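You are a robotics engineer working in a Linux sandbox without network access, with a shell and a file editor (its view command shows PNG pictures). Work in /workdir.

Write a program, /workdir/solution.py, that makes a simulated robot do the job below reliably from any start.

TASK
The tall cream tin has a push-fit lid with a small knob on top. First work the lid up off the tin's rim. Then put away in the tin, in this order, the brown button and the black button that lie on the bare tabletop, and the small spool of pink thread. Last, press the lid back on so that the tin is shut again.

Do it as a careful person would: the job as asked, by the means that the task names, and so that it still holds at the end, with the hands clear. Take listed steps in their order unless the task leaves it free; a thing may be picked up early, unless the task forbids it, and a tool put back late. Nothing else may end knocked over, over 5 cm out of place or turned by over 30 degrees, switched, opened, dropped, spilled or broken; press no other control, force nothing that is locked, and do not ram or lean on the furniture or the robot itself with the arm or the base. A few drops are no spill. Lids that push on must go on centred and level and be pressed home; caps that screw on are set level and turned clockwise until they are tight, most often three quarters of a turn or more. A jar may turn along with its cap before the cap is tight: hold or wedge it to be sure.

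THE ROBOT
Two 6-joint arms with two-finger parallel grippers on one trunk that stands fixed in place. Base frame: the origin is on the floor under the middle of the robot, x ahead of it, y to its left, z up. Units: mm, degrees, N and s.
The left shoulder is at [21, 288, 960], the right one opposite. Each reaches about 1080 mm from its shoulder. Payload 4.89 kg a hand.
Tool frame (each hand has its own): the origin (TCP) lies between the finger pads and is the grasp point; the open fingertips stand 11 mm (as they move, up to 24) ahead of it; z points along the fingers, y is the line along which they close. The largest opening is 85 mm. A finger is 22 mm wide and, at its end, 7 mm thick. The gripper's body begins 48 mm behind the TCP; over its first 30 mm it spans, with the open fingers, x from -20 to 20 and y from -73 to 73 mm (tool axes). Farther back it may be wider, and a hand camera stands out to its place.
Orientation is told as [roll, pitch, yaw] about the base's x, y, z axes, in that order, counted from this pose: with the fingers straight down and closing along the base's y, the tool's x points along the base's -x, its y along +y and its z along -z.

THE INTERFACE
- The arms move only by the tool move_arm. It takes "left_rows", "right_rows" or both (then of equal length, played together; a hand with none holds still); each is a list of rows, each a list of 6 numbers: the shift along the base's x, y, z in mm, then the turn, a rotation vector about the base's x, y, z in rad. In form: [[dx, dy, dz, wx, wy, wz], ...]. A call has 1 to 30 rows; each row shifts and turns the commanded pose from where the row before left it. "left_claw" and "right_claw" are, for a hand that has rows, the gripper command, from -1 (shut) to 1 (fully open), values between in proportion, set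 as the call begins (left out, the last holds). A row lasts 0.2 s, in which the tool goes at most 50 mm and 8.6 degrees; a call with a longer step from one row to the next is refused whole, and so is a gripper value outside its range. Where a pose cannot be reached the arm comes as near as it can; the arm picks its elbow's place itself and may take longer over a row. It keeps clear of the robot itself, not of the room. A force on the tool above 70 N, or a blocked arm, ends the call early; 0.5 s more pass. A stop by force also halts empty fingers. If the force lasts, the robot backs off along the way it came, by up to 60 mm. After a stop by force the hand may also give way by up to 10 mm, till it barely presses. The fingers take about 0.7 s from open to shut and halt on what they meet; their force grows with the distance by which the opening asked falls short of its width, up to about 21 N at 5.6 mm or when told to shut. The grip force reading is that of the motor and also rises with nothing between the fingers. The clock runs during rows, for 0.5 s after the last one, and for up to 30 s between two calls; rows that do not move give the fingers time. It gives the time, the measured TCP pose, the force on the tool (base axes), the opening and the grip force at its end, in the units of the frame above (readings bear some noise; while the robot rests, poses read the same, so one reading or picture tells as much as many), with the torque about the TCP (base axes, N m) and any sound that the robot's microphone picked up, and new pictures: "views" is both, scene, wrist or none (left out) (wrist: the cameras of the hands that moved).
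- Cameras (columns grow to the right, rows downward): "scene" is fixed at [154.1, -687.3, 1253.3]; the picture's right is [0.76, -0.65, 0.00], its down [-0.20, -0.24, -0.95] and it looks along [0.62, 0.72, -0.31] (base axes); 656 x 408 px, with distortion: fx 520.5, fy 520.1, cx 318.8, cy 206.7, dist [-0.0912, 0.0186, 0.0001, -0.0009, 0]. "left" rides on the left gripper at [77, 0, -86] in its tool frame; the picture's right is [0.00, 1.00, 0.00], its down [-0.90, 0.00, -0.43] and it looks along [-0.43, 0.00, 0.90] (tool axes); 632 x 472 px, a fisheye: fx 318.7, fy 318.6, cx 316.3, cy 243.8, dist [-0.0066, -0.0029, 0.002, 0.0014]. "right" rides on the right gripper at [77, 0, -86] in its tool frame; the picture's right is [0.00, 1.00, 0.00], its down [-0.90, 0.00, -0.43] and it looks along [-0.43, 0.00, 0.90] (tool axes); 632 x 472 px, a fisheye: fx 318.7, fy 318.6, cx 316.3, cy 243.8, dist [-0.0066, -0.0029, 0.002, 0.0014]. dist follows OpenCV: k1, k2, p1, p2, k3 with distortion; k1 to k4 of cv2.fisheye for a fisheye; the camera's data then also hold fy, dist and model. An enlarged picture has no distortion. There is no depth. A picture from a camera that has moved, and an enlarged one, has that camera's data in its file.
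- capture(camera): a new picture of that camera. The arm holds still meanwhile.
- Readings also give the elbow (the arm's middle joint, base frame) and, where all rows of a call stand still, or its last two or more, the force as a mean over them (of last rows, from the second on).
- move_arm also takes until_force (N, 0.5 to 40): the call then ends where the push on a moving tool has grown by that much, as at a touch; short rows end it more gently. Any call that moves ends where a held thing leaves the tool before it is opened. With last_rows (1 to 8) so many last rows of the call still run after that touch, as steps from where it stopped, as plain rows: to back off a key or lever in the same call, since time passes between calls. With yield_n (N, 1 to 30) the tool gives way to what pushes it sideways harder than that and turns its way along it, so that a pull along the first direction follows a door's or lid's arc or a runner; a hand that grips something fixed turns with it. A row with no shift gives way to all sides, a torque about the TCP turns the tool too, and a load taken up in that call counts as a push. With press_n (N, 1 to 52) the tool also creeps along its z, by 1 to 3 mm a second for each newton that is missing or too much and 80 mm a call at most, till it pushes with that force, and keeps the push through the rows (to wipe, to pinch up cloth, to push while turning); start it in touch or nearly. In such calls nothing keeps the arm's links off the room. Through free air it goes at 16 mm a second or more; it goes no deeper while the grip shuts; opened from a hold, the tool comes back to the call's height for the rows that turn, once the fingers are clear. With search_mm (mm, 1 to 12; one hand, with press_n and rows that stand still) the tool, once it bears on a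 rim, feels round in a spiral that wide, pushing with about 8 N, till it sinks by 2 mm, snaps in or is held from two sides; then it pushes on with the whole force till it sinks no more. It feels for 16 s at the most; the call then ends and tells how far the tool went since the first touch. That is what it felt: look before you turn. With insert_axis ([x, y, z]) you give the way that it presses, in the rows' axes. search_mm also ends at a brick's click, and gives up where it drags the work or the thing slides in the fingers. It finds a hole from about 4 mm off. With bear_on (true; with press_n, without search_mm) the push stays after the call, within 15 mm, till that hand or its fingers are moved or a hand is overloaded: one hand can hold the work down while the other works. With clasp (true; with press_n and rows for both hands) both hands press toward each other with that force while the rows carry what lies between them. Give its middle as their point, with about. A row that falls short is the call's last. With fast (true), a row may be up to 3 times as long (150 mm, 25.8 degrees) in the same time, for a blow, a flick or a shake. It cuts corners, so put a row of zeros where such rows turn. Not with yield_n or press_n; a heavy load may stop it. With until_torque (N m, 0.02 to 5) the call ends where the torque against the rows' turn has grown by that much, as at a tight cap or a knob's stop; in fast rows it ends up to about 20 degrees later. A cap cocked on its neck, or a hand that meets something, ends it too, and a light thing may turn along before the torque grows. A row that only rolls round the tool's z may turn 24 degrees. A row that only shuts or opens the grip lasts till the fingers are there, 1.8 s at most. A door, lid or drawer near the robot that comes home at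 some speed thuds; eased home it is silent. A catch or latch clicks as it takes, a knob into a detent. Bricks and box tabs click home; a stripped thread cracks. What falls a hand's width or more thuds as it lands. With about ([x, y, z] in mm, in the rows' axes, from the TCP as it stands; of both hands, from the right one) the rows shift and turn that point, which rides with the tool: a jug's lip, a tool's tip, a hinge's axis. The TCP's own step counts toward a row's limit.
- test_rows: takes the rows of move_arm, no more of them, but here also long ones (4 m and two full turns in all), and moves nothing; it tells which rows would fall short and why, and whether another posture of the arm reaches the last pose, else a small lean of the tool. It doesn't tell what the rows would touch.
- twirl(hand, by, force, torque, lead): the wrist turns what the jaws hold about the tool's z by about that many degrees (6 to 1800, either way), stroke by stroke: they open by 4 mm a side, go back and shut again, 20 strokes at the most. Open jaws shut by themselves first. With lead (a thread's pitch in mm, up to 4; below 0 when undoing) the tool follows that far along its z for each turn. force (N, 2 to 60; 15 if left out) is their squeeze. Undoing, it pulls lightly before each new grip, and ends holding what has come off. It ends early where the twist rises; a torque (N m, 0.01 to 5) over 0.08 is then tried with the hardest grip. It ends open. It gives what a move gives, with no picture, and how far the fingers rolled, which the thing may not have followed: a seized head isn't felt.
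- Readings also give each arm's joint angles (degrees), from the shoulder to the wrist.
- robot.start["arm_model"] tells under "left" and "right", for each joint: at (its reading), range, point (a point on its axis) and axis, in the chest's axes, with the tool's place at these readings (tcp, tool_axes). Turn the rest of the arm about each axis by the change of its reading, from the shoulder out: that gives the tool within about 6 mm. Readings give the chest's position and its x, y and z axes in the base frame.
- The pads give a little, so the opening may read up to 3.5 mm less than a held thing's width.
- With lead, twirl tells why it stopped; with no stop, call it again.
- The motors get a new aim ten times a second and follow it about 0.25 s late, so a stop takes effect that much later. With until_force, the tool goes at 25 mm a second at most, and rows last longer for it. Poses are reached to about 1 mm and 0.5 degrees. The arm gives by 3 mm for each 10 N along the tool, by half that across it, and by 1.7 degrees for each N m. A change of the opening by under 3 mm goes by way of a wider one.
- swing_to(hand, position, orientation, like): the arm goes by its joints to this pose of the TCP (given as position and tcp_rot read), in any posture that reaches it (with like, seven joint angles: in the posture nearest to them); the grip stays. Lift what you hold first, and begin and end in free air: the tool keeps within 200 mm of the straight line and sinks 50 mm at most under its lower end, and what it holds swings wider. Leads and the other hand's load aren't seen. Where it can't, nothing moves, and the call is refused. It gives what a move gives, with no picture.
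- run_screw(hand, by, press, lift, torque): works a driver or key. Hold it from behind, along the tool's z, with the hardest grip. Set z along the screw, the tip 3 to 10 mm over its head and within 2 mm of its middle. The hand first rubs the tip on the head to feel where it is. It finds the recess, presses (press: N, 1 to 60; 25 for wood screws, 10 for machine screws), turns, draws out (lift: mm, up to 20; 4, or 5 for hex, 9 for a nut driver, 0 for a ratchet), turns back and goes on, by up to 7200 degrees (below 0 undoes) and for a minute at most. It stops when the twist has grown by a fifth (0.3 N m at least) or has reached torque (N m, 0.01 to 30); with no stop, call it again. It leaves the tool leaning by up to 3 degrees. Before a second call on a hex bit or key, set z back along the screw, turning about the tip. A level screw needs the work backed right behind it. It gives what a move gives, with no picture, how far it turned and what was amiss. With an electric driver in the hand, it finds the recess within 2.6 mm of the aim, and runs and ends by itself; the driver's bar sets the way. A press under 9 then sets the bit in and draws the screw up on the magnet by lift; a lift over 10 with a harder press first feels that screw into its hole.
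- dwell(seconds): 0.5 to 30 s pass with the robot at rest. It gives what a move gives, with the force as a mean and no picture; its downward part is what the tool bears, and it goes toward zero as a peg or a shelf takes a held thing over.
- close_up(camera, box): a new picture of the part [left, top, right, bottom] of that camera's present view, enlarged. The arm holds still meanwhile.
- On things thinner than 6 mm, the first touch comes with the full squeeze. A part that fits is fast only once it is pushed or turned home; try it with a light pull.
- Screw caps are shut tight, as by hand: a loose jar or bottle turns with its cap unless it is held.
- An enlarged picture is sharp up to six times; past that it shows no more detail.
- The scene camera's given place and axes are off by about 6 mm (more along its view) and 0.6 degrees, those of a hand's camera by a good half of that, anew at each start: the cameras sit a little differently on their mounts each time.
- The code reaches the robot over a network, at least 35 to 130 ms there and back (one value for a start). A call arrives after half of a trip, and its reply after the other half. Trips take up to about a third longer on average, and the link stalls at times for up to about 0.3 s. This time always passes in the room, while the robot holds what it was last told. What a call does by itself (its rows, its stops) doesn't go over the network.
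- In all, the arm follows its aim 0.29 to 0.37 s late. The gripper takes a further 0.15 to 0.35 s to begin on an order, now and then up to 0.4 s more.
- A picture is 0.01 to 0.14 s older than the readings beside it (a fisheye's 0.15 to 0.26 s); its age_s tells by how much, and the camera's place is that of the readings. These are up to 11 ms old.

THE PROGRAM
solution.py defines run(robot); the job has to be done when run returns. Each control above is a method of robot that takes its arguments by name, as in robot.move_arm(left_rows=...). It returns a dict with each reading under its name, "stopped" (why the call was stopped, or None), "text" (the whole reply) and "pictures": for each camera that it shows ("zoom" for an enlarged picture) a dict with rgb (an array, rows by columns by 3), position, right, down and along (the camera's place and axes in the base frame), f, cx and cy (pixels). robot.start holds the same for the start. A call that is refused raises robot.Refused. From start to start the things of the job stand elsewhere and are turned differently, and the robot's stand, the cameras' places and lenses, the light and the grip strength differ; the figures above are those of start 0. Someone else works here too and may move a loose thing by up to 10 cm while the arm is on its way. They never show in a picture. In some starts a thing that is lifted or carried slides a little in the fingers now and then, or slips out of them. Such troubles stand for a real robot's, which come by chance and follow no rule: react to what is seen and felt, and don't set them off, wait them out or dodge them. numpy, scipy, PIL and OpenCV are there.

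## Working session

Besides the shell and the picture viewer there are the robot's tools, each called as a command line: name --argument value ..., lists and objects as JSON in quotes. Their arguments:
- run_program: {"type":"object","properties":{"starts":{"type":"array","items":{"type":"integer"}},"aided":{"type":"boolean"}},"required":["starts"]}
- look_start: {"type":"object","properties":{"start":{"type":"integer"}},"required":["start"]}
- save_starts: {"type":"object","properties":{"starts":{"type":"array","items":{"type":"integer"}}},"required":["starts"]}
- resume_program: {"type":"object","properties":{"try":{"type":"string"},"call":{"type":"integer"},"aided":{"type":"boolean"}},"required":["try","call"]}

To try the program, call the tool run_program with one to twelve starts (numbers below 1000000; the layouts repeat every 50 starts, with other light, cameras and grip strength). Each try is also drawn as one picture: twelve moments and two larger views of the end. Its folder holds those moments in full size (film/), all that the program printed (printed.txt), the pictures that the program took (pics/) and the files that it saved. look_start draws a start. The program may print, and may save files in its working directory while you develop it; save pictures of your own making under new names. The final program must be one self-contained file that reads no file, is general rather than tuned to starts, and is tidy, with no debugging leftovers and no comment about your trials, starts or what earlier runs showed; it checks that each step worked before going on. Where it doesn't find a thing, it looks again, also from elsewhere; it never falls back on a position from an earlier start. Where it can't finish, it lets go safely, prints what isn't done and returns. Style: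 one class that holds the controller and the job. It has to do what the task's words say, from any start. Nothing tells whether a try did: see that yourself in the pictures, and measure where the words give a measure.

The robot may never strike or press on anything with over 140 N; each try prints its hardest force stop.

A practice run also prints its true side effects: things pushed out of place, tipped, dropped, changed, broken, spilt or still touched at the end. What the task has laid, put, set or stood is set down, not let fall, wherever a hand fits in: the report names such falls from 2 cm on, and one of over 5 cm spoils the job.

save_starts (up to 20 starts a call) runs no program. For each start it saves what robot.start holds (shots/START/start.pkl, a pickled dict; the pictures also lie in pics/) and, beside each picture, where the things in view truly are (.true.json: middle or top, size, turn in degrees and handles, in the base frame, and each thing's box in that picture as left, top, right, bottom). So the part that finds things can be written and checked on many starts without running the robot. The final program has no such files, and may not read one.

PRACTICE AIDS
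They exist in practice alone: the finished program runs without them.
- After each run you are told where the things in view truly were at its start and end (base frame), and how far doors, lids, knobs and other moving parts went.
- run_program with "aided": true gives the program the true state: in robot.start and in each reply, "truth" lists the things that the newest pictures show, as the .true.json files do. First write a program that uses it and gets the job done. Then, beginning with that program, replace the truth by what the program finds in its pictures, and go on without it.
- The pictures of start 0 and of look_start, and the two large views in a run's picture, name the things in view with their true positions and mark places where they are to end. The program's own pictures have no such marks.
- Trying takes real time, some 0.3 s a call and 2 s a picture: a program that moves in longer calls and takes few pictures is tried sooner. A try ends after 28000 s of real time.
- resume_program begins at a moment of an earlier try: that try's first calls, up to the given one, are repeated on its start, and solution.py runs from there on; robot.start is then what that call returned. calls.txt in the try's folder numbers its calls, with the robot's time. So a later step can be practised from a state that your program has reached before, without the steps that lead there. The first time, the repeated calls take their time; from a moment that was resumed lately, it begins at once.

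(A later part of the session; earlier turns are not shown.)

```bash
cd /workdir; sed -n 420,820p dev/sol.py
```

```text
def fit_mount(shots):
    """How a hand camera sits on its mount, from the dark fingertips in its shots."""
    models = [finger_edges(shot.width) for shot in shots]
    trials = np.stack(np.meshgrid(*[np.arange(-15, 15.1)] * 3), -1).reshape(-1, 1, 3)
    contrast = 0
    for shot, (points, out) in zip(shots, models):
        view = lens_view(shot, np.zeros(4))
        step = sample(view, points + 0.8 * out - trials) - sample(view, points - 0.8 * out - trials)
        contrast = contrast + np.nan_to_num(step).mean((1, 2))

    def misses(mount):
        return np.concatenate([((project(lens_view(shot, mount), points) - edge) * way).sum(1)
                               for shot, points, edge, way in found] + [mount / [20, 20, 20, 1]])

    mount = np.r_[trials[np.argmax(contrast), 0], 0]
    for reach in (1.8, 1.0):
        along, found = np.linspace(-reach, reach, 31), []
        for shot, (points, out) in zip(shots, models):
            view = lens_view(shot, mount)
            grey = sample(view, points[:, None] + along[:, None] * out[:, None]).mean(-1)
            weight = np.maximum(np.gradient(grey, axis=1), 0) ** 2 + 1e-9
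            edge = project(view, points + (weight @ along / weight.sum(1))[:, None] * out)
            way = project(view, points + 0.1 * out) - project(view, points)
            clear = grey[:, -1] - grey[:, 0] > 50
            found.append((shot, points[clear], edge[clear], (way / np.linalg.norm(way, axis=1)[:, None])[clear]))
        mount = least_squares(misses, mount, loss="cauchy", f_scale=0.5).x
    return mount


def map_table(views):
    """How far each place of the work area is from the table's edge and from what else is on it."""
    grid, bright, unlike = level_grid(WORK_MIDDLE, WORK_HALF, 3, TABLE), [], []
    for view in views:
        rgb = ndimage.gaussian_filter(sample(view, grid), (0.7, 0.7, 0), truncate=2)
        dark, warm = darkness(rgb), warmth(rgb)
        shade = dark - np.nanpercentile(dark, 15)
        rough = np.hypot(*np.gradient(dark)) + np.hypot(*np.gradient(warm))
        tint = abs(warm - np.median(warm[shade < 0.3]))
        bright.append(np.exp(-shade))
        unlike.append(np.where(np.isnan(rough), np.nan, (rough > 0.15) | (tint > 0.28) | (shade > 2)))
    labels, sizes = patches(ndimage.binary_opening(mean_of(bright) > 0.65, iterations=3))
    table = np.zeros(labels.shape, np.uint8)
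    fill_hull(table, np.argwhere(labels == np.argmax(sizes))[:, ::-1], 1)
    labels, sizes = patches((mean_of(unlike) > 0.5) & ndimage.binary_erosion(table, iterations=4))
    return SimpleNamespace(grid=grid, edge=3 * ndimage.distance_transform_edt(np.pad(table, 1))[1:-1, 1:-1],
                           clutter=3 * ndimage.distance_transform_edt(sizes[labels] < 110))


def patches(mask):
    """The connected patches of a mask: each cell's label, and each label's size."""
    labels = ndimage.label(mask)[0]
    return labels, np.bincount(labels.ravel(), mask.ravel())


def look_up(table, layer, points):
    """A layer of the table's map at these points."""
    cells = np.round((np.asarray(points)[..., :2] - table.grid[0, 0, :2]) / 3).astype(int)
    cells = cells.clip(0, np.subtract(layer.shape, 1))
    return layer[cells[..., 0], cells[..., 1]]


# ---------------------------------------------------------------- the job

class TinJob:
    """Drives both arms through the job."""

    def __init__(self, robot):
        self.robot = robot
        self.reading = robot.start
        self.mounts = {}
        self.table = None
        self.at = {}
        self.load = None
        self.covered = 0
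        self.brown_from = 0.4
        self.to_do = ["take the lid off", *(f"put the {name} into the tin" for name in ORDER), "press the lid on"]

    def run(self):
        try:
            self.survey()
            self.open_tin()
            self.to_do.pop(0)
            for name in ORDER:
                self.put_away(name)
                self.to_do.pop(0)
            self.shut_tin()
            self.to_do.pop(0)
        except (RuntimeError, self.robot.Refused) as trouble:
            print(f"Stopped: {trouble}. Not done: {'; '.join(self.to_do)}.")
            self.let_go()
        for hand in SIDE:
            self.rest(hand)
        if not self.to_do:
            print("Done: both buttons and the spool are in the tin, and its lid is pressed home.")

    # Moving

    def pose(self, hand):
        """The hand's measured pose."""
        turn = Rotation.from_euler("xyz", self.reading[f"{hand}_tcp_rot"], degrees=True)
        return pose_from(hand, np.array(self.reading[f"{hand}_position"], float), turn)

    def width(self, hand):
        return self.reading[f"{hand}_width"]

    def play(self, hand, rows, width=None, **options):
        """Play rows on one hand. False if they were cut short."""
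        if width is not None:
            options[f"{hand}_claw"] = float(np.clip(width / 42.5 - 1, -1, 1))
        for first in range(0, len(rows), 30):
            self.reading = self.robot.move_arm(**{f"{hand}_rows": rows[first:first + 30].tolist()}, **options)
            if self.reading["stopped"]:
                return False
        return True

    def move(self, hand, goal, step=40, width=None, **options):
        """Go straight to a pose, by so many mm a row. False if the hand was stopped on the way."""
        start = self.pose(hand)
        count = int(np.linalg.norm(goal[:3] - start[:3]) / step) + 1
        while True:
            poses = np.vstack([start, leant_to_reach(hand, np.linspace(start, goal, count + 1)[1:])])
            axes = tool_axes(poses)
            turns = Rotation.from_matrix(axes[1:] @ np.swapaxes(axes[:-1], 1, 2)).as_rotvec()
            if np.degrees(np.linalg.norm(turns, axis=1)).max() < 8 or count > 80:
                return self.play(hand, np.c_[np.diff(poses[:, :3], axis=0), turns], width, **options)
            count += 1

    def settle(self, hand, goal, within):
        """Go to a pose, and correct what is left till the hand is so close to it."""
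        for _ in range(6):
            if not self.move(hand, goal, step=15):
                return False
            if distance(self.pose(hand), goal) < within:
                break
        return True

    def rise(self, hand, height=TRANSIT, step=30):
        pose = self.pose(hand)
        return pose[2] > height - 3 or self.move(hand, raised(pose, height - pose[2]), step)

    def travel(self, hand, goal, width=None):
        """Take an empty hand over everything to a pose, with the other arm out of the way."""
        self.rest(OTHER[hand])
        if not (self.rise(hand) and self.move(hand, goal, width=width)):
            raise RuntimeError(f"the {hand} arm was stopped on its way")

    def rest(self, hand):
        goal = hand_pose([470, SIDE[hand] * 480, 1130], 0, 0)
        if distance(self.pose(hand), goal) > 30:
            self.rise(hand)
            self.move(hand, goal, step=45)

    def touch(self, hand, goal, force=3):
        """Go slowly toward a pose. True if the hand met something on the way."""
        return not self.move(hand, goal, step=4, until_force=force)

    def grip(self, hand, width):
        self.play(hand, np.zeros((4, 6)), width)

    def holds(self):
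        """Whether the load is still between the fingers."""
        if self.load and self.width(self.load.hand) < 0.85 * self.load.width:
            self.grip(self.load.hand, 0)
            self.load.width = self.width(self.load.hand)
            if self.load.width < 1.2:
                self.load = None
        return self.load is not None

    # Seeing

    def shoot(self, hand):
        self.play(hand, np.zeros((1, 6)))
        picture = self.robot.capture(camera=hand)["pictures"][hand]
        return SimpleNamespace(picture=picture, pose=self.pose(hand), width=self.width(hand))

    def look(self, hand):
        return room_view(self.shoot(hand), self.mounts[hand])

    def sweep(self):
        """Views of the whole work area from both hands. The first sweep also calibrates their cameras."""
        views = []
        for hand, side in SIDE.items():
            shots = []
            for x, y, z, tilt, width in [(800, 320, 1070, -6, 85), (790, 290, 1110, 20, 85),
                                         (790, 90, 1110, 20, 30), (800, 110, 1070, -6, 30)]:
                self.travel(hand, hand_pose([x, side * y, z], 0, tilt), width)
                shots.append(self.shoot(hand))
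            if hand not in self.mounts:
                self.mounts[hand] = fit_mount(shots)
            views += [room_view(shot, self.mounts[hand]) for shot in shots]
        return views

    def look_round(self, place, aside=0):
        """Views of a place from two sides, by the nearer hand."""
        hand, views = min(SIDE, key=lambda hand: distance(place, ARM_BASE[hand])), []
        bearing = heading(hand, place)
        for side in (-1, 1):
            spot = place[:2] - aside * direction(bearing + 90 * side)
            way = spot - ARM_BASE[hand][:2]
            spot = ARM_BASE[hand][:2] + way * min(1, 930 / np.linalg.norm(way))
            self.travel(hand, hand_pose([*spot, TRANSIT + 30], bearing + 60 * side, 0), 85)
            views.append(self.look(hand))
        return views

    def look_into_tin(self, hand):
        """Look down into the open tin. Returns how many square mm more of its floor are covered than before."""
        for _ in range(3):
            tin = self.at["tin"]
            yaw = heading(hand, tin) + 100 * SIDE[hand]
            self.travel(hand, hand_pose([*tin[:2], TRANSIT + 75], yaw, 0, CAMERA_PLACE), 85)
            view = self.look(hand)
            if not self.spot("tin", [view], tin, 125):
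                self.search("tin")
            elif distance(self.at["tin"], tin) < 20:
                floor = level_grid(self.at["tin"], 50, 1, TABLE + 3)
                dark = np.where(distance(floor, self.at["tin"]) < 48, darkness(sample(view, floor)), np.nan)
                before = self.covered
                self.covered = ndimage.binary_opening(dark > np.nanmedian(dark) + 0.4, iterations=4).sum()
                return self.covered - before
        raise RuntimeError("the inside of the tin cannot be seen")

    def spot(self, name, views, middle=WORK_MIDDLE, half=WORK_HALF):
        """Look for a thing in these views round a place, and note its pose. False if it isn't seen."""
        others = {other: pose for other, pose in self.at.items() if SHAPES[other] != SHAPES[name]}
        if name == "tin":
            pose = self.spot_mouth(views, middle, half)
        elif name == "lid":
            pose = self.spot_lid(views, middle, half)
        elif name == "spool":
            pose = self.spot_spool([without(view, others) for view in views], middle, half)
        else:
            pose = self.spot_button(name, [without(view, others) for view in views], middle, half)
        if pose is None:
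            return False
        self.at[name] = pose
        if name == "lid" and abs(pose[2] - LID_HOME) < 2:
            self.at["tin"] = np.r_[pose[:2], TABLE, 0, 0]
        return True

    def spot_mouth(self, views, middle, half):
        """The open tin. Away from where it was last seen, more of its rim has to show."""
        for place in find_discs(views, level_grid(middle, np.add(half, 60), 2.5, RIM), darkness, 46, 60, 0.1):
            fits = [fit_outline(view, MOUTH, np.r_[place[:2], TABLE, 0, 0], reach=10)
                    for view in facing(views, place)[:3]]
            good = [pose for pose, share in fits if share > (0.55 if distance(pose, self.at["tin"]) < 8 else 0.72)]
            if 2 * len(good) >= max(len(fits), 1):
                return np.mean(good, 0)
        return None

    def spot_lid(self, views, middle, half):
        """The lid may be home on the tin, loose on its rim, or on the table either way up."""
        tin, last, found = self.at.get("tin"), self.at.get("lid"), []
        if tin is None:
            feet = [LID_HOME]
        else:
            feet = [TABLE, *np.linspace(LID_HOME, RIM, 4)] if last is None or self.lid_overturned() else [last[2]]
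        for foot in feet:
            area = (middle, half) if foot < LID_HOME - 3 or tin is None else (tin, 125)
            for place in find_discs(views, level_grid(*area, 2, foot + KNOB_MIDDLE), warmth, 6, 18, 0.08):
                ratings = [rate_lid(view, place) for view in facing(views, place)[:3]]
                if ratings:
                    poses, scores = zip(*ratings)
                    found.append((np.median(scores), np.median(poses, 0)))
        pose = best_of(found, 0.45)
        return self.spot_overturned_lid(views, middle, half) if pose is None and tin is not None else pose

    def spot_overturned_lid(self, views, middle, half):
        views = [without(view, {"tin": self.at["tin"]}) for view in views]
        for place in find_discs(views, level_grid(middle, half, 3, TABLE + 43), edginess, 52, 18, 0.15)[:4]:
            near = facing(views, place)[:3]
            if len(near) > 1:
                match, pose = fit_overturned_lid(near, place)
                if match > 0.55:
                    return pose
        return None

    def spot_spool(self, views, middle, half):
        last = self.at.get("spool")
        places = [] if last is None else [last[:3]]
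        places += [*find_discs(views, level_grid(middle, half, 2, TABLE + 16), pinkness, 5, 30, 0.04)[:3],
                   *raised(find_discs(views, level_grid(middle, half, 2, TABLE + 43), warmth, 9, 22, 0.1)[:3], -22)]
        for place in places:
            near = facing(views, place)[:3]
            if near:
                pose, match = fit_spool(near, place)
                known = last is not None and distance(pose, last) < 10
                crowded = self.table is not None and look_up(self.table, self.table.clutter, pose) < 25
                if match > (0.2 if known else 0.5 if crowded else 0.25 if len(near) > 1 else 0.42):
                    return pose
        return None

    def spot_button(self, name, views, middle, half):
        """Where both buttons show, the tint half way between theirs is kept to tell brown from black."""
        rated, found = [], []
        for place in find_discs(views, level_grid(middle, half, 2, TABLE + 2), darkness, 8, 16, 0.15):
            ratings = [rate_button(view, place, self.table) for view in facing(views, place)[:3]]
            if ratings:
                poses, scores, tints = zip(*ratings)
                rated.append((np.median(poses, 0), np.median(scores), max(tints)))
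        tints = [tint for _, score, tint in rated if score > 0.62]
        if len(views) > 2 and len(tints) == 2 and np.ptp(tints) > 0.3:
            self.brown_from = np.mean(tints)
        for pose, score, tint in rated:
            hue = (tint - self.brown_from) * (1 if name == "brown button" else -1)
            known = [other for other in self.at if distance(pose, self.at[other]) < 8]
            found.append((score + 4 * min(hue, 0) + (0.25 if name in known else -0.3 if known else 0), pose))
        return best_of(found, 0.62)

    def recheck(self, hand, name):
        """Take a look, and update this thing and those round the hand. False if the thing isn't seen."""
        views, seen = [self.look(hand)], []
        for other in [other for other in SHAPES if other in self.at]:
            covered = other == "tin" and self.lid_on()
            if not covered and distance(self.at[other], self.pose(hand)) < 230:
                if self.spot(other, views, self.at[other], 125):
                    seen.append(other)
        return name in seen

    def lid_on(self):
        return "lid" in self.at and self.at["lid"][2] > LID_HOME - 3

    def lid_overturned(self):
        return "lid" in self.at and np.linalg.norm(self.at["lid"][3:]) > 90

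    def search(self, name, near=None):
        """Find a thing anew: round a likely place, then all over the table, then behind the tin."""
        last = self.at.get(name) if name == "tin" else self.at.pop(name, None)
        near = last if near is None else near
        looks = [lambda: self.look_round(near)] * (near is not None) + [self.sweep]
        looks += [lambda: self.look_round(self.at["tin"], 130)] * ("tin" in self.at)
        looks += [lambda y=y: self.look_round(np.array([WORK_MIDDLE[0], y]), 60) for y in (300, 0, -300)]
        for look in looks:
            views = look()
            if name in ORDER and not self.lid_on():
                self.spot("tin", views, self.at["tin"], 125)
            if self.spot(name, views):
                return
        raise RuntimeError(f"the {name} is nowhere to be seen")

    def survey(self):
        """Find the things, and map the table round them."""
        views = self.sweep()
        for names in (("lid", "spool"), ORDER[:2]):
            for name in names:
                if not self.spot(name, views):
                    self.search(name)
            self.table = map_table([without(view, self.at) for view in views])

    # Planning

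    def gaps(self, poses, balls, skip=()):
        """How far balls on a hand keep from the things and from the clutter, in each of these poses."""
        centres = carried(balls, poses)

        def gap(aside, top):
            return (np.hypot(np.maximum(aside, 0), np.maximum(centres[..., 2] - top, 0)) - balls[:, 3]).min(-1)

        things = [np.full(len(poses), 100.0)]
        for name, pose in self.at.items():
            for shape in SHAPES[name] * (name not in skip):
                points = body_points(shape, pose, 12)
                things.append(gap(distance(centres, pose) - distance(points, pose).max(), points[:, 2].max()))
        return np.min(things, 0), gap(look_up(self.table, self.table.clutter, centres), TABLE + 80)

    def tilt_over_tin(self, hand):
        """The least tilt with which a hand reaches over the tin, with a load that clears the rim."""
        tilts = np.arange(0, 46.0)
        tin = self.at["tin"]
        fine = in_reach(hand, hand_pose([*tin[:2], RIM + 62], heading(hand, tin), tilts, pad_point(21, tilts, 10.5)))
        return tilts[np.argmax(fine)] if fine.any() else 90

    def tin_hand(self):
        return min(SIDE, key=lambda hand: self.tilt_over_tin(hand) + distance(self.at["tin"], ARM_BASE[hand]) / 1000)

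    def serves_tin(self, hand):
        return hand == self.tin_hand() or self.tilt_over_tin(hand) <= 20

    def holds_on(self, name):
        """The ways to hold a thing: (height on it, height over the fingers' lowest corner, width, opening, yaw)."""
        pose = self.at[name]
        if name == "lid":
            return [(KNOB_MIDDLE, 10.5, 21, 48, None)]
        if name != "spool":
            return [(3, 2.6, 22, 40, None)]
        if not pose[3:].any():
            return [(41, 19, 28, 48, None)]
        axis = np.degrees(np.arctan2(pose[4], pose[3]))
        return [(14, 11, 27, 48, axis), (14, 11, 43, 62, axis + 90)]

    def grasp_cost(self, hand, poses, opening, skip):
        """How awkward each of these poses is: leaning, turned far, near other things or out of reach."""
        things, clutter = self.gaps(poses, hand_balls(opening), skip)
        turn = abs(poses[:, 3] - heading(hand, poses))
        cost = np.linalg.norm(poses[:, 4:], axis=1) + 0.03 * turn
        cost += 2 * np.maximum(14 - things, 0) + 60 * (things < 3) + 0.7 * np.maximum(14 - clutter, 0)
        return cost + 1000 * (~in_reach(hand, raised(poses, 20)) | (turn > 155))

    @staticmethod
    def cheapest(plans):
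```

```bash
cd /workdir; sed -n 820,1190p dev/sol.py
```

```text
    def cheapest(plans):
        plan = min(plans, key=lambda plan: plan.cost)
        if plan.cost > 1000:
            raise RuntimeError(f"the {plan.name} is out of reach")
        return plan

    def plan_grasp(self, name, relay_cost):
        """The best way to pick a thing up. relay_cost counts against a hand that doesn't reach the tin."""
        pose, plans = self.at[name], []
        foot = pose[2] if name == "lid" else TABLE
        skip = [name, "tin"] if name == "lid" and self.lid_on() else [name]
        for hand in SIDE:
            bearing, serves = heading(hand, pose), self.serves_tin(hand)
            tilts = np.arange(min(self.tilt_over_tin(hand), 32) * serves if name == "lid" else -30, 33.0, 2)
            for height, over, width, opening, yaw in self.holds_on(name):
                turns = np.arange(-150, 151, 10) if yaw is None else (yaw - bearing + np.array([180, 0])) % 360 - 180
                turn, tilt = (values.ravel() for values in np.meshgrid(turns, tilts))
                offsets = pad_point(width, tilt, over)
                poses = hand_pose([*pose[:2], foot + height], bearing + turn, tilt, offsets)
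                cost = self.grasp_cost(hand, poses, opening, skip) + 0.2 * width + relay_cost * (not serves)
                best = np.argmin(cost)
                plans.append(SimpleNamespace(name=name, hand=hand, pose=poses[best], offset=offsets[best], width=width,
                                             tilt=tilt[best], height=height, opening=opening, cost=cost[best]))
        return self.cheapest(plans)

    def plan_wall_grip(self):
        """The best way to pinch the wall of the overturned lid; its offset is that of the knob."""
        lid, plans = self.at["lid"], []
        yaw, side = (values.ravel() for values in np.meshgrid(np.arange(0, 360.0, 10), [-90, 90]))
        wall = np.c_[55 * direction(yaw + side), np.full(len(yaw), 7)]
        grips = hand_pose(wall, yaw, 180 + LID_LEAN, pad_point(2, LID_LEAN, 7))
        turns = leaning(lid[3:]) * Rotation.from_matrix(tool_axes(grips) @ DOWN)
        for hand in SIDE:
            poses = pose_from(hand, leaning(lid[3:]).apply(grips[:, :3]) + lid[:3], turns)
            cost = self.grasp_cost(hand, poses, 30, ["lid"])
            best = np.argmin(cost)
            offset = ([0, 0, KNOB_MIDDLE] - grips[best, :3]) @ tool_axes(grips[best])
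            plans.append(SimpleNamespace(name="lid", hand=hand, pose=poses[best], offset=offset, width=2.5,
                                         opening=30, cost=cost[best]))
        return self.cheapest(plans)

    def plan_handover(self, offsets):
        """Poses by hand, leaning toward each other high over free table, in which these offsets meet."""
        places = raised(self.table.grid[::4, ::4].reshape(-1, 3), TRANSIT + 20 - TABLE)
        cost = -np.minimum(np.minimum(self.table.edge, self.table.clutter + 40), 130)[::4, ::4].ravel()
        cost += np.maximum(200 - distance(places, self.at["tin"]), 0) + 0.1 * abs(places[:, 1])
        poses = {hand: hand_pose(places, 90 * SIDE[hand], LID_LEAN - 90, offsets[hand]) for hand in SIDE}
        for hand in SIDE:
            cost += 1000 * ~in_reach(hand, poses[hand] + [20, 0, 0, 0, 0, 0])
        return {hand: poses[hand][np.argmin(cost)] for hand in SIDE}

    def load_balls(self):
        """The hand that holds the load, and the load, as balls."""
        load = self.load
        down = tool_axes(load.pose).T @ [0, 0, -1]
        if load.name == "lid":
            rings = body_points([(46, -29), (20, -29)], np.zeros(5), 16) @ tool_axes(load.pose)
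            extra = np.c_[load.offset + rings, np.full(len(rings), 10)]
        elif load.name == "spool":
            extra = [[*(load.offset + down * max(load.height - 21.5, 0)), 26]]
        else:
            extra = [[*load.offset, 12]]
        return np.vstack([hand_balls(load.width + 9), extra])

    def free_places(self, size, wanted, lift):
        """Places on the table, the poses that bring the load there, and how cramped each place is."""
        load, table = self.load, self.table
        places = table.grid[::4, ::4].reshape(-1, 3)
        poses = hand_pose(raised(places, load.height), heading(load.hand, places), load.tilt, load.offset)
        room = np.minimum(table.edge, table.clutter + 25 * (load.name != "lid"))[::4, ::4].ravel() - size
        things, clutter = self.gaps(poses, self.load_balls())
        cost = 3 * np.maximum(wanted - room, 0) + 3 * np.maximum(40 - things, 0) + np.maximum(30 - clutter, 0)
        way = np.linspace(self.pose(load.hand)[:3], places, 20)
        cost += 0.15 * distance(way[0], places) + 80 * (distance(way, self.at["tin"]).min(0) < size + 70)
        cost += 1000 * ((room < 8) | (things < 16) | (clutter < 4) | ~in_reach(load.hand, raised(poses, lift)))
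        return places, poses, cost

    def plan_set_down(self):
        """The pose in which to stand the load on free table: the lid aside, a small thing for the other hand."""
        name = self.load.name
        if name == "lid":
            places, poses, cost = self.free_places(56, 45, 175)
            for other in set(ORDER) & set(self.at):
                cost += 0.3 * np.maximum(300 - distance(places, self.at[other]), 0)
        else:
            places, poses, cost = self.free_places(14, 85, 40)
        if not self.serves_tin(self.load.hand):
            cost += 1.5 * np.maximum(distance(places, ARM_BASE[self.tin_hand()]) - 885, 0)
        cost += np.maximum(175 - distance(places, self.at["tin"]), 0)
        if cost.min() > 1000:
            raise RuntimeError(f"there is no free place for the {name}")
        return places[np.argmin(cost)], poses[np.argmin(cost)]

    def plan_lift(self):
        """The pose beside the tin, well in from the table's edge, from which to lift the load over the rim."""
        places, poses, cost = self.free_places(14, 130, 30)
        cost += 0.8 * distance(places, self.at["tin"])
        return poses[np.argmin(cost)] if cost.min() < 1000 else self.load.pose

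    def plan_release(self):
        """The deepest pose in the tin from which the fingers can let the load go."""
        hand, tin, balls = self.load.hand, self.at["tin"], self.load_balls()
        yaw = heading(hand, tin)
        shift, tilt = (values.ravel() for values in np.meshgrid(np.arange(-10, 31, 2.5), np.arange(0, 34.0)))
        poses = hand_pose(np.c_[tin[:2] + shift[:, None] * direction(yaw), 0 * shift], yaw, tilt)
        centres, radii = carried(balls, poses), balls[:, 3] + 4
        inside = np.maximum(MOUTH[0][0] - distance(centres, tin), 0)
        lowest = RIM + np.sqrt(np.maximum(radii ** 2 - inside ** 2, 0)) - centres[..., 2]
        poses[:, 2] = np.where(inside < radii, lowest, TABLE).max(1)
        fine = in_reach(hand, raised(poses, RIM + 40 - poses[:, 2:3]))
        return poses[np.argmin(poses[:, 2] + 0.2 * tilt + 1000 * ~fine)]

    # Handling

    def fetch(self, name):
        """Get a thing into a hand that reaches the tin, and return that hand. The other one may bring it nearer."""
        for attempt in range(5):
            self.pick_up(name, 300 if attempt or name == "lid" else 12)
            hand = self.load.hand
            if self.serves_tin(hand):
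                return hand
            if not self.set_down():
                self.search(name, self.pose(hand))
        raise RuntimeError(f"the {name} could not be brought to the tin")

    def pick_up(self, name, relay_cost):
        """Look at a thing from above and from close by, and grip it."""
        for _ in range(8):
            if name == "lid" and self.lid_overturned():
                self.turn_lid_over()
                continue
            plan = self.go_above(name, relay_cost)
            if not self.recheck(plan.hand, name):
                self.search(name)
                continue
            plan, before = self.go_above(name, relay_cost), dict(self.at)
            self.move(plan.hand, raised(plan.pose, 45), step=25)
            if self.recheck(plan.hand, name) and all(alike(self.at[other], before[other]) for other in before):
                if self.close_on(plan):
                    return
        raise RuntimeError(f"the {name} could not be picked up")

    def go_above(self, name, relay_cost):
        plan = self.plan_grasp(name, relay_cost)
        self.travel(plan.hand, raised(plan.pose, max(TRANSIT - plan.pose[2], 60)), plan.opening)
        return plan

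    def close_on(self, plan):
        """Lower the open fingers round a thing and shut them. False, and open again, if they don't hold it."""
        hand, name = plan.hand, plan.name
        point = [*self.at[name][:2], (self.at[name][2] if name == "lid" else TABLE) + plan.height]
        goal = hand_pose(point, plan.pose[3], plan.tilt, plan.offset)
        flat = "button" in name
        self.settle(hand, raised(goal, 8 if flat else 26), 1.2)
        met = self.touch(hand, raised(goal, -6 * flat))
        if self.pose(hand)[2] > goal[2] + (1.8 if flat else 5) and met:
            return False
        if flat:
            self.move(hand, raised(self.pose(hand), tip_reach(plan.width) - tip_reach(plan.opening) - 0.7))
        return self.take(plan, 22 if name == "spool" else 4)

    def take(self, plan, slack):
        """Shut the fingers. False, and open again, if they stop too far from the thing's width."""
        self.grip(plan.hand, 0)
        if abs(self.width(plan.hand) - plan.width) > slack:
            self.grip(plan.hand, plan.opening)
            return False
        plan.width = self.width(plan.hand)
        self.load = plan
        self.at.pop(plan.name, None)
        return True

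    def turn_lid_over(self):
        """Lift the overturned lid by its wall, take it by its knob with the other hand, and stand it upright."""
        self.search("lid")
        if not self.lid_overturned():
            return
        plan = self.plan_wall_grip()
        hand, above = plan.hand, backed(plan.pose, 35)
        self.travel(hand, raised(above, TRANSIT - above[2]), plan.opening)
        self.move(hand, above, step=25)
        self.touch(hand, plan.pose)
        if not (self.take(plan, 1.5) and self.hand_lid_over() and self.set_down()):
            self.let_go()
            self.search("lid", self.pose(hand))

    def hand_lid_over(self):
        """Pass the lid from the hand on its wall to the other, and turn it level. False if that fails."""
        giver, taker = self.load.hand, OTHER[self.load.hand]
        offset = pad_point(21, LID_LEAN, 10.5)
        poses = self.plan_handover({giver: self.load.offset, taker: offset})
        level = hand_pose([*poses[taker][:2], TABLE + KNOB_MIDDLE], heading(taker, poses[taker]), LID_LEAN, offset)
        plan = SimpleNamespace(name="lid", hand=taker, pose=level, offset=offset, width=21, tilt=LID_LEAN,
                               height=KNOB_MIDDLE, opening=56)
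        if not (self.rise(giver, TRANSIT + 20) and self.move(giver, poses[giver], step=30) and self.holds()):
            return False
        self.move(taker, backed(poses[taker], 50), width=plan.opening)
        self.touch(taker, poses[taker])
        if not (self.holds() and self.take(plan, 4)):
            self.move(taker, backed(poses[taker], 70))
            self.rest(taker)
            return False
        self.grip(giver, 24)
        self.move(giver, backed(poses[giver], 70), step=20)
        self.rest(giver)
        return self.move(taker, raised(level, TRANSIT - level[2])) and self.holds()

    def carry(self, goal):
        """Take the load to just over a pose, clear of everything. False if it is lost on the way."""
        hand, balls = self.load.hand, self.load_balls()
        start = self.pose(hand)
        for height in np.arange(max(start[2], self.load.pose[2] + 28, goal[2]), TRANSIT + 30, 5):
            way = np.linspace(start, goal, 25)
            way[:, 2] = height
            things, clutter = self.gaps(way, balls)
            if things.min() > 14 and clutter.min() > min(8, clutter[0], clutter[-1]) - 1:
                break
        self.rise(hand, height, step=20)
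        if self.holds():
            self.move(hand, way[-1], step=30)
        return self.holds()

    def set_down(self):
        """Stand the load on a free place. False if it is lost on the way."""
        load = self.load
        place, goal = self.plan_set_down()
        if not self.carry(goal):
            return False
        self.move(load.hand, raised(goal, 22), step=25)
        if not self.holds():
            return False
        self.touch(load.hand, raised(goal, -6), force=2)
        self.grip(load.hand, load.opening)
        self.load = None
        self.at[load.name] = np.r_[place[:2], TABLE + 21.5 * (load.name == "spool"), 0, 0]
        return True

    def let_go(self):
        """Put whatever is held back where it was picked up."""
        if self.holds():
            load = self.load
            self.rise(load.hand, TRANSIT + 20)
            self.move(load.hand, raised(load.pose, TRANSIT + 20 - load.pose[2]))
            self.touch(load.hand, load.pose)
            self.grip(load.hand, load.opening)
            self.load = None

    # The steps

    def open_tin(self):
        for _ in range(6):
            hand = self.fetch("lid")
            self.move(hand, raised(self.pose(hand), 8), step=2)
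            self.move(hand, raised(self.pose(hand), 18), step=5)
            if not (self.holds() and self.set_down()):
                self.search("lid", self.pose(hand))
                if any(distance(self.at["lid"], self.at[name]) < 110 for name in ("tin", *ORDER)):
                    continue
            self.look_into_tin(hand)
            return
        raise RuntimeError("the lid keeps slipping from the fingers")

    def put_away(self, name):
        for _ in range(8):
            hand = self.fetch(name)
            self.lower_into_tin()
            place = self.pose(hand)
            aside = distance(place, self.at["tin"])
            if aside < 200 and self.look_into_tin(hand) > 90:
                return
            if aside > 40:
                self.search(name, place)
            elif not self.spot(name, self.look_round(place, 130), place, 200):
                return  # It left the fingers over the tin's mouth, and lies hidden on or under the others.
        raise RuntimeError(f"the {name} keeps slipping from the fingers")

    def lower_into_tin(self):
        """Let the load go deep in the tin, unless it is lost on the way."""
        load, hand = self.load, self.load.hand
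        hang = 55 if load.name == "spool" else 28
        self.carry(self.plan_lift())
        for _ in range(5):
            if not self.holds():
                return
            goal, before = self.plan_release(), self.at["tin"]
            if not self.carry(raised(goal, RIM + hang + 14 - goal[2])):
                return
            seen = self.spot("tin", [self.look(hand)], before, 125)
            if not (self.holds() and seen and distance(self.at["tin"], before) < 10):
                continue
            goal = self.plan_release()
            self.settle(hand, raised(goal, RIM + hang + 2 - goal[2]), 1.5)
            if self.holds():
                self.touch(hand, goal)
            if self.holds() and self.pose(hand)[2] < RIM + hang - 25:
                self.grip(hand, load.width + 9)
                self.grip(hand, 0)
        if self.holds():
            raise RuntimeError(f"the {load.name} could not be lowered into the tin")

    def shut_tin(self):
        for _ in range(6):
            hand = self.fetch("lid")
            if self.seat_lid() and self.press_lid(hand):
                return
            if self.holds() and self.set_down():
                continue
            self.search("lid", self.pose(hand))
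        raise RuntimeError("the lid does not go on")

    def seat_lid(self):
        """Line the held lid up with the rim and push it on. False if it doesn't go on."""
        load, hand, tin = self.load, self.load.hand, self.at["tin"]
        yaw = heading(hand, tin)
        sides = [tin[:2] + 112 * direction(yaw + turn) for turn in (-100, 100)]
        side = min(sides, key=lambda side: distance(side, self.pose(hand)))
        if not self.carry(hand_pose([*side, RIM + 18 + KNOB_MIDDLE], yaw, load.tilt, load.offset)):
            return False
        view, pose = self.look(hand), self.pose(hand)
        expected = np.r_[raised(pose[:3] + tool_axes(pose) @ load.offset, -KNOB_MIDDLE), 0, 0]
        lid, share = fit_outline(view, LID, expected, slack=(3, 3, 6, 1.5, 1.5))
        if not (self.holds() and self.spot("tin", [without(view, {"lid": lid})], tin, 125)):
            return False
        if share < 0.3 or distance(self.at["tin"], tin) > 30 or np.linalg.norm(lid[3:]) > 6:
            return False
        foot = tool_axes(pose).T @ (lid[:3] - pose[:3])
        over = hand_pose([*self.at["tin"][:2], RIM], yaw, load.tilt, foot)
        if not (self.move(hand, raised(over, 14), step=20) and self.slide_lid_on(over)):
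            return False
        if not (self.touch(hand, raised(over, -24), force=12) and self.holds()):
            return False
        self.grip(hand, load.opening)
        self.load = None
        self.at["lid"] = np.r_[self.at["tin"][:2], LID_HOME, 0, 0]
        return True

    def slide_lid_on(self, over):
        """Lower the lid's skirt over the rim, shifting it toward the side on which it bears till it fits."""
        hand, aim = self.load.hand, over.copy()
        for _ in range(10):
            if not (self.holds() and self.settle(hand, raised(aim, 4), 0.5)):
                return False
            self.touch(hand, raised(aim, -10), force=2)
            if self.pose(hand)[2] > over[2] - 5:
                self.move(hand, raised(self.pose(hand), -1.5))
                torque = self.reading[f"{hand}_torque"]
                self.touch(hand, raised(aim, -10), force=2)
            if self.pose(hand)[2] <= over[2] - 5:
                return self.holds()
            aim[:2] = self.pose(hand)[:2] + 1.4 * direction(np.degrees(np.arctan2(torque[0], -torque[1])))
            self.move(hand, raised(self.pose(hand), 5))
        return False

    def press_lid(self, hand):
        """Press on the knob with shut fingers. True if the lid then sits at its full depth."""
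        self.move(hand, raised(self.pose(hand), 30), step=15)
        if not self.recheck(hand, "lid"):
            return False
        tin, tilt = self.at["tin"], self.tilt_over_tin(hand)
        goal = hand_pose([*tin[:2], LID_HOME + KNOB_TOP + 0.5], heading(hand, tin), tilt, pad_point(0, tilt, 0.5))
        self.grip(hand, 0)
        self.settle(hand, raised(goal, 14), 1.5)
        self.touch(hand, raised(goal, -10), force=15)
        return abs(self.pose(hand)[2] - goal[2]) < 3


def run(robot):
    TinJob(robot).run()
```

```bash
cd /workdir; cat mk.sh; cat dev/wrap.py; cat dev/mkx.py; cat dev/g.sh; cat dev/ed.py; cat dev/off.py; ls; ls runs 2>/dev/null | tail -30
```

```text
#!/bin/bash
# build the development version: mk.sh "seat_lid press_lid"
cd /workdir; (cat dev/sol.py; echo "VERBOSE = '$1'.split(); CHEAT = ${2:-0}"; cat dev/wrap.py) > solution.py; python3 -m py_compile solution.py


# ---- development wrapper
import pickle, time, traceback
np.set_printoptions(precision=1, suppress=True, linewidth=220)
FAULT, CHEAT = CHEAT, 0
LOG = dict(shots=[], events=[])
def short(v):
    if isinstance(v, SimpleNamespace): return {k: short(x) for k, x in vars(v).items() if k in ('name','hand','pose','tilt','width','cost')}
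    if isinstance(v, dict): return {k: short(x) for k, x in v.items()}
    if isinstance(v, np.ndarray): return str(np.round(v, 1))
    if isinstance(v, (list, tuple)): return [short(x) for x in v][:3]
    if isinstance(v, float): return round(float(v), 1)
    return v
class Dev(TinJob):
    faults = 0; rng = None; truth = []; depth = 0; calls = 0
    def say(self, *a): print(f"{self.calls:3d} {self.reading['time_s']:6.1f} " + ' ' * self.depth, *a)
    def play(self, hand, rows, width=None, **o):
        if FAULT and self.load and self.load.hand == hand and width is None and len(rows) > 1 and rows.any() and self.faults < 4:
            self.rng = self.rng or np.random.default_rng(int(abs(self.robot.start['left_position'][0] * 10) + FAULT * 1000))
            if self.rng.random() < FAULT * (1.5 if self.load.name == 'lid' else 1) * (1 if self.pose(hand)[2] + max(rows[:, 2].sum(), 0) > 880 else .3):
                k = self.rng.integers(1, len(rows)); self.faults += 1
                if super().play(hand, rows[:k], None, **o):
                    self.say('INJECT the held', self.load.name, self.pose(hand))
                    super().play(hand, np.zeros((2, 6)), self.width(hand) + 14); super().play(hand, np.zeros((3, 6)), 0); self.calls += 3
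                return False
        ok = super().play(hand, rows, width, **o); r = self.reading; self.calls += 1 + (len(rows) - 1) // 30
        if r.get('heard') or (r['stopped'] and ('until_force' not in o or 'the held' in r['stopped'])) or self.verbose:
            self.say('  .', hand[0], np.round(rows.sum(0)[:3], 1), self.pose(hand), 'w', self.width(hand), 'F', r.get(hand + '_mean force', r[hand + '_force']), 'T', r[hand + '_torque'], (r['stopped'] or '')[:40], r.get('heard', ''))
        return ok
    verbose = False
    def shoot(self, hand):
        self.play(hand, np.zeros((1, 6))); o = self.robot.capture(camera=hand); self.calls += 1
        s = SimpleNamespace(picture=o['pictures'][hand], pose=self.pose(hand), width=self.width(hand))
        self.truth = o.get('truth') or []
        LOG['shots'].append(dict(hand=hand, picture=s.picture, pose=s.pose, width=s.width, truth=self.truth, at=dict(self.at), call=self.calls, load=self.load and vars(self.load)))
        return s
    def spot(self, name, views, *a):
        ok = super().spot(name, views, *a); msg = ''
        key = {'tin': 'button tin', 'lid': 'lid', 'spool': 'thread spool'}.get(name, 'button')
        T = [t for t in self.truth if t['name'] == key]
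        if ok:
            msg = str(self.at[name])
            if T:
                t = min(T, key=lambda t: distance(t['centre'], self.at[name])); e = (self.at[name][:3] + (name == 'lid') * leaning(self.at[name][3:]).apply([0, 0, 22]))[:2] - t['centre'][:2]
                msg += f" err {e} tz {t['centre'][2]} tilt {t['tilt']}" + (' BIGERR' if np.linalg.norm(e) > 6 else '')
        else: msg = ('MISS ' if name not in self.at or facing(views, self.at[name]) else 'unseen ') + str([t['centre'] for t in T])
        if CHEAT and (not ok or 'BIGERR' in msg):
            if 'button' in name:
                T = [t for t in T if distance(t['centre'], self.at['tin']) > 50]
                ref = self.robot.start['truth'][1 + ORDER.index(name)]['centre']
                T = sorted(T, key=lambda t: distance(t['centre'], ref))
            if T:
                c = T[0]['centre']; ok = True
                self.at[name] = np.r_[c[:2], c[2] - 22 if name == 'lid' else TABLE + 21.5 * (name == 'spool'), 0, 0]
                if name == 'lid' and self.lid_on(): self.at['tin'] = np.r_[c[:2], TABLE, 0, 0]
        self.say('  spot', f"#{len(LOG['shots']) - 1}x{len(views)}", name, msg)
        return ok
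def traced(name, verbose=False):
    def f(self, *a, **k):
        if not name.startswith('plan'): self.say(name, short(a) if a else '')
        self.depth += 1; old = self.verbose; self.verbose = verbose or (old and name in ('carry',))
        try: r = getattr(TinJob, name)(self, *a, **k)
        finally: self.depth -= 1; self.verbose = old
        if r is False or name.startswith(('plan', 'look_into')): self.say(name, '->', short(r))
        return r
    setattr(Dev, name, f)
for n in 'survey search look_into_tin fetch turn_lid_over hand_lid_over plan_wall_grip plan_handover let_go open_tin put_away pick_up close_on plan_grasp plan_set_down plan_release plan_lift set_down lower_into_tin shut_tin seat_lid press_lid slide_lid_on'.split():
    if hasattr(TinJob, n): traced(n, n in VERBOSE)
_fit = fit_outline
def fit_outline(view, shape, pose, *a, **k):
    r = _fit(view, shape, pose, *a, **k)
    if shape is LID and 'slack' in k: print('      lid fit', np.round(r[0] - pose, 1), round(r[1], 2), 'at', r[0][:3], [(t['centre'], t['tilt']) for t in JOB.truth if t['name'] == 'lid'])
    return r
def run(robot):
    global JOB
    import io, contextlib
    JOB = j = Dev(robot); buf = io.StringIO()
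    with contextlib.redirect_stdout(buf):
        try: j.run()
        except Exception: print(traceback.format_exc())
    text = buf.getvalue(); open('trace.txt', 'w').write(text)
    LOG['mounts'] = j.mounts; LOG['truth'] = robot.start.get('truth')
    for s in LOG['shots']: s['picture'] = {**s['picture'], 'rgb': cv2.imencode('.png', s['picture']['rgb'])[1]}
    pickle.dump(LOG, open('log.pkl', 'wb'))
    print('slips', text.count('the held'), 'searches', text.count(' search '), 'seats', text.count('seat_lid \n'), 'BIGERR', text.count('BIGERR'), 'MISS', text.count('MISS'), 't', j.reading['time_s'], text.strip().splitlines()[-1][:150])
"""mkx.py RUN SHOT body.py : solution.py = sol + wrap, whose job is body.py's go(self), with the state of that run"""
import sys,pickle,base64,zlib; sys.path.insert(0,'dev')
from off import *
r=Run(sys.argv[1]); at=dict(r.S[int(sys.argv[2])]['at'])
a0=true_at(r.D['truth']); a0['lid']=np.r_[a0['tin'][:2],LID_HOME,0,0]
t=map_table([without(r.view(i),a0) for i in range(8)])
blob=base64.b64encode(zlib.compress(pickle.dumps(({k:v.tolist() for k,v in r.D['mounts'].items()},{k:v.tolist() for k,v in at.items()},np.minimum(t.edge,255).astype('u1').tobytes(),np.minimum(t.clutter,255).astype('u1').tobytes())))).decode()
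src=open('dev/sol.py').read()+f"VERBOSE = {sys.argv[4].split() if len(sys.argv)>4 else []}; CHEAT = 0\n"+open('dev/wrap.py').read()+open(sys.argv[3]).read()+f'''
import base64, zlib
def _run(self):
    m, at, e, c = pickle.loads(zlib.decompress(base64.b64decode("{blob}")))
    self.mounts = {{k: np.array(v) for k, v in m.items()}}; self.at = {{k: np.array(v) for k, v in at.items()}}
    g = level_grid(WORK_MIDDLE, WORK_HALF, 3, TABLE); f = lambda b: np.frombuffer(b, 'u1').reshape(g.shape[:2]) * 1.0
    self.table = SimpleNamespace(grid=g, edge=f(e), clutter=f(c))
    go(self); print('end')
Dev.run = _run
'''
open('solution.py','w').write(src); compile(src,'s','exec')
#!/bin/bash
grep -H "BIGERR\|MISS\|-> False\| search\|the held\|turn_lid\|Stopped\|Error\|let_go" runs/$1*/trace.txt | grep -v "tin MISS" | sed 's/^runs.[0-9]*_start//; s/.trace.txt//; s/  */ /g' | cut -c1-${2:-150}
def edit(pairs,f='/workdir/dev/sol.py'):
    s=open(f).read()
    for a,b in pairs:
        assert s.count(a)==1,(s.count(a),a)
        s=s.replace(a,b)
    open(f,'w').write(s)
def swap(start,end,new,f='/workdir/dev/sol.py'):
    s=open(f).read(); assert s.count(start)==1,start
    a=s.index(start); b=s.index(end,a+1); open(f,'w').write(s[:a]+new+s[b:])
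import sys,pickle,glob,time,warnings; sys.path[:0]=['dev','.']
warnings.simplefilter('ignore')
import sol
from sol import *
from mont import mont
np.set_printoptions(precision=2,suppress=True,linewidth=200)
class Run:
    def __init__(s,name):
        s.name=name; s.D=pickle.load(open(glob.glob(f'runs/{name}*/log.pkl')[0] if '_' not in name else f'runs/{name}/log.pkl','rb')); s.S=s.D['shots']; s.c={}
    def shot(s,i):
        e=s.S[i]; p=dict(e['picture']); p['rgb']=cv2.imdecode(p['rgb'],1); return SimpleNamespace(picture=p,pose=e['pose'],width=e['width'])
    def view(s,i):
        sh=s.shot(i); v=room_view(sh,s.D['mounts'][s.S[i]['hand']]); v.raw=sh.picture['rgb']; return v
    def job(s,i):
        j=TinJob(SimpleNamespace(start={})); j.at=dict(s.S[i]['at']); return j
    def true(s,i,name): return [np.array(t['centre'],float) for t in s.S[i]['truth'] if t['name']==name]
def u8(rgb): return np.ascontiguousarray(np.where(np.isnan(rgb),[0,120,0],rgb).astype(np.uint8)[...,::-1])
def crop(v,P,half=60,scale=3,masked=False):
    c=project(v,np.asarray(P,float)[:3]); im=u8(v.rgb) if masked else np.ascontiguousarray(v.raw[...,::-1])
    return cv2.warpAffine(im,np.c_[np.eye(2)*scale,scale*(half-c)],(int(2*half*scale),)*2,flags=cv2.INTER_CUBIC)
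def draw(v,shape,p,half,scale,masked=False):
    m=np.r_[p[:2],p[2]+shape[0][1]]; c=project(v,m); im=crop(v,m,half,scale,masked)
    P=body_points(shape,p); z=p[2]; rays=P-v.eye; flat=v.eye+rays*(z-v.eye[2])/rays[:,2:]; O=flat[np.argmax(flat[:,:2]@ways(72).T,0)]
    for u in (project(v,O)-c+half)*scale: cv2.circle(im,tuple(np.round(u).astype(int)),1,(0,0,255),-1)
    return im
def runs(*pats): return [Run(p.split('/')[1]) for q in pats for p in sorted(glob.glob(f'runs/{q}*/log.pkl'))]
def true_at(truth):
    """poses by name from a truth list"""
    at={}
    for t in truth:
        c=np.array(t['centre'],float)
        if t['name']=='button tin': at['tin']=np.r_[c[:2],TABLE,0,0]
        if t['name']=='lid': at['lid']=np.r_[c[:2],c[2]-22,0,0]
        if t['name']=='thread spool': at['spool']=np.r_[c,0,0]
    return at
__pycache__
dev
mk.sh
mont.py
pics
runs
shots
solution.py
start0
tools_list.py
view
014_start12
014_start13
014_start14
014_start15
014_start2
014_start4
014_start5
014_start6
014_start9
015_start5
016_start5
017_start16
017_start17
017_start18
017_start19
017_start20
017_start21
017_start22
017_start23
017_start24
017_start25
017_start26
017_start27
018_start22
019_start28
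019_start29
019_start50
019_start52
019_start54
019_start56
```

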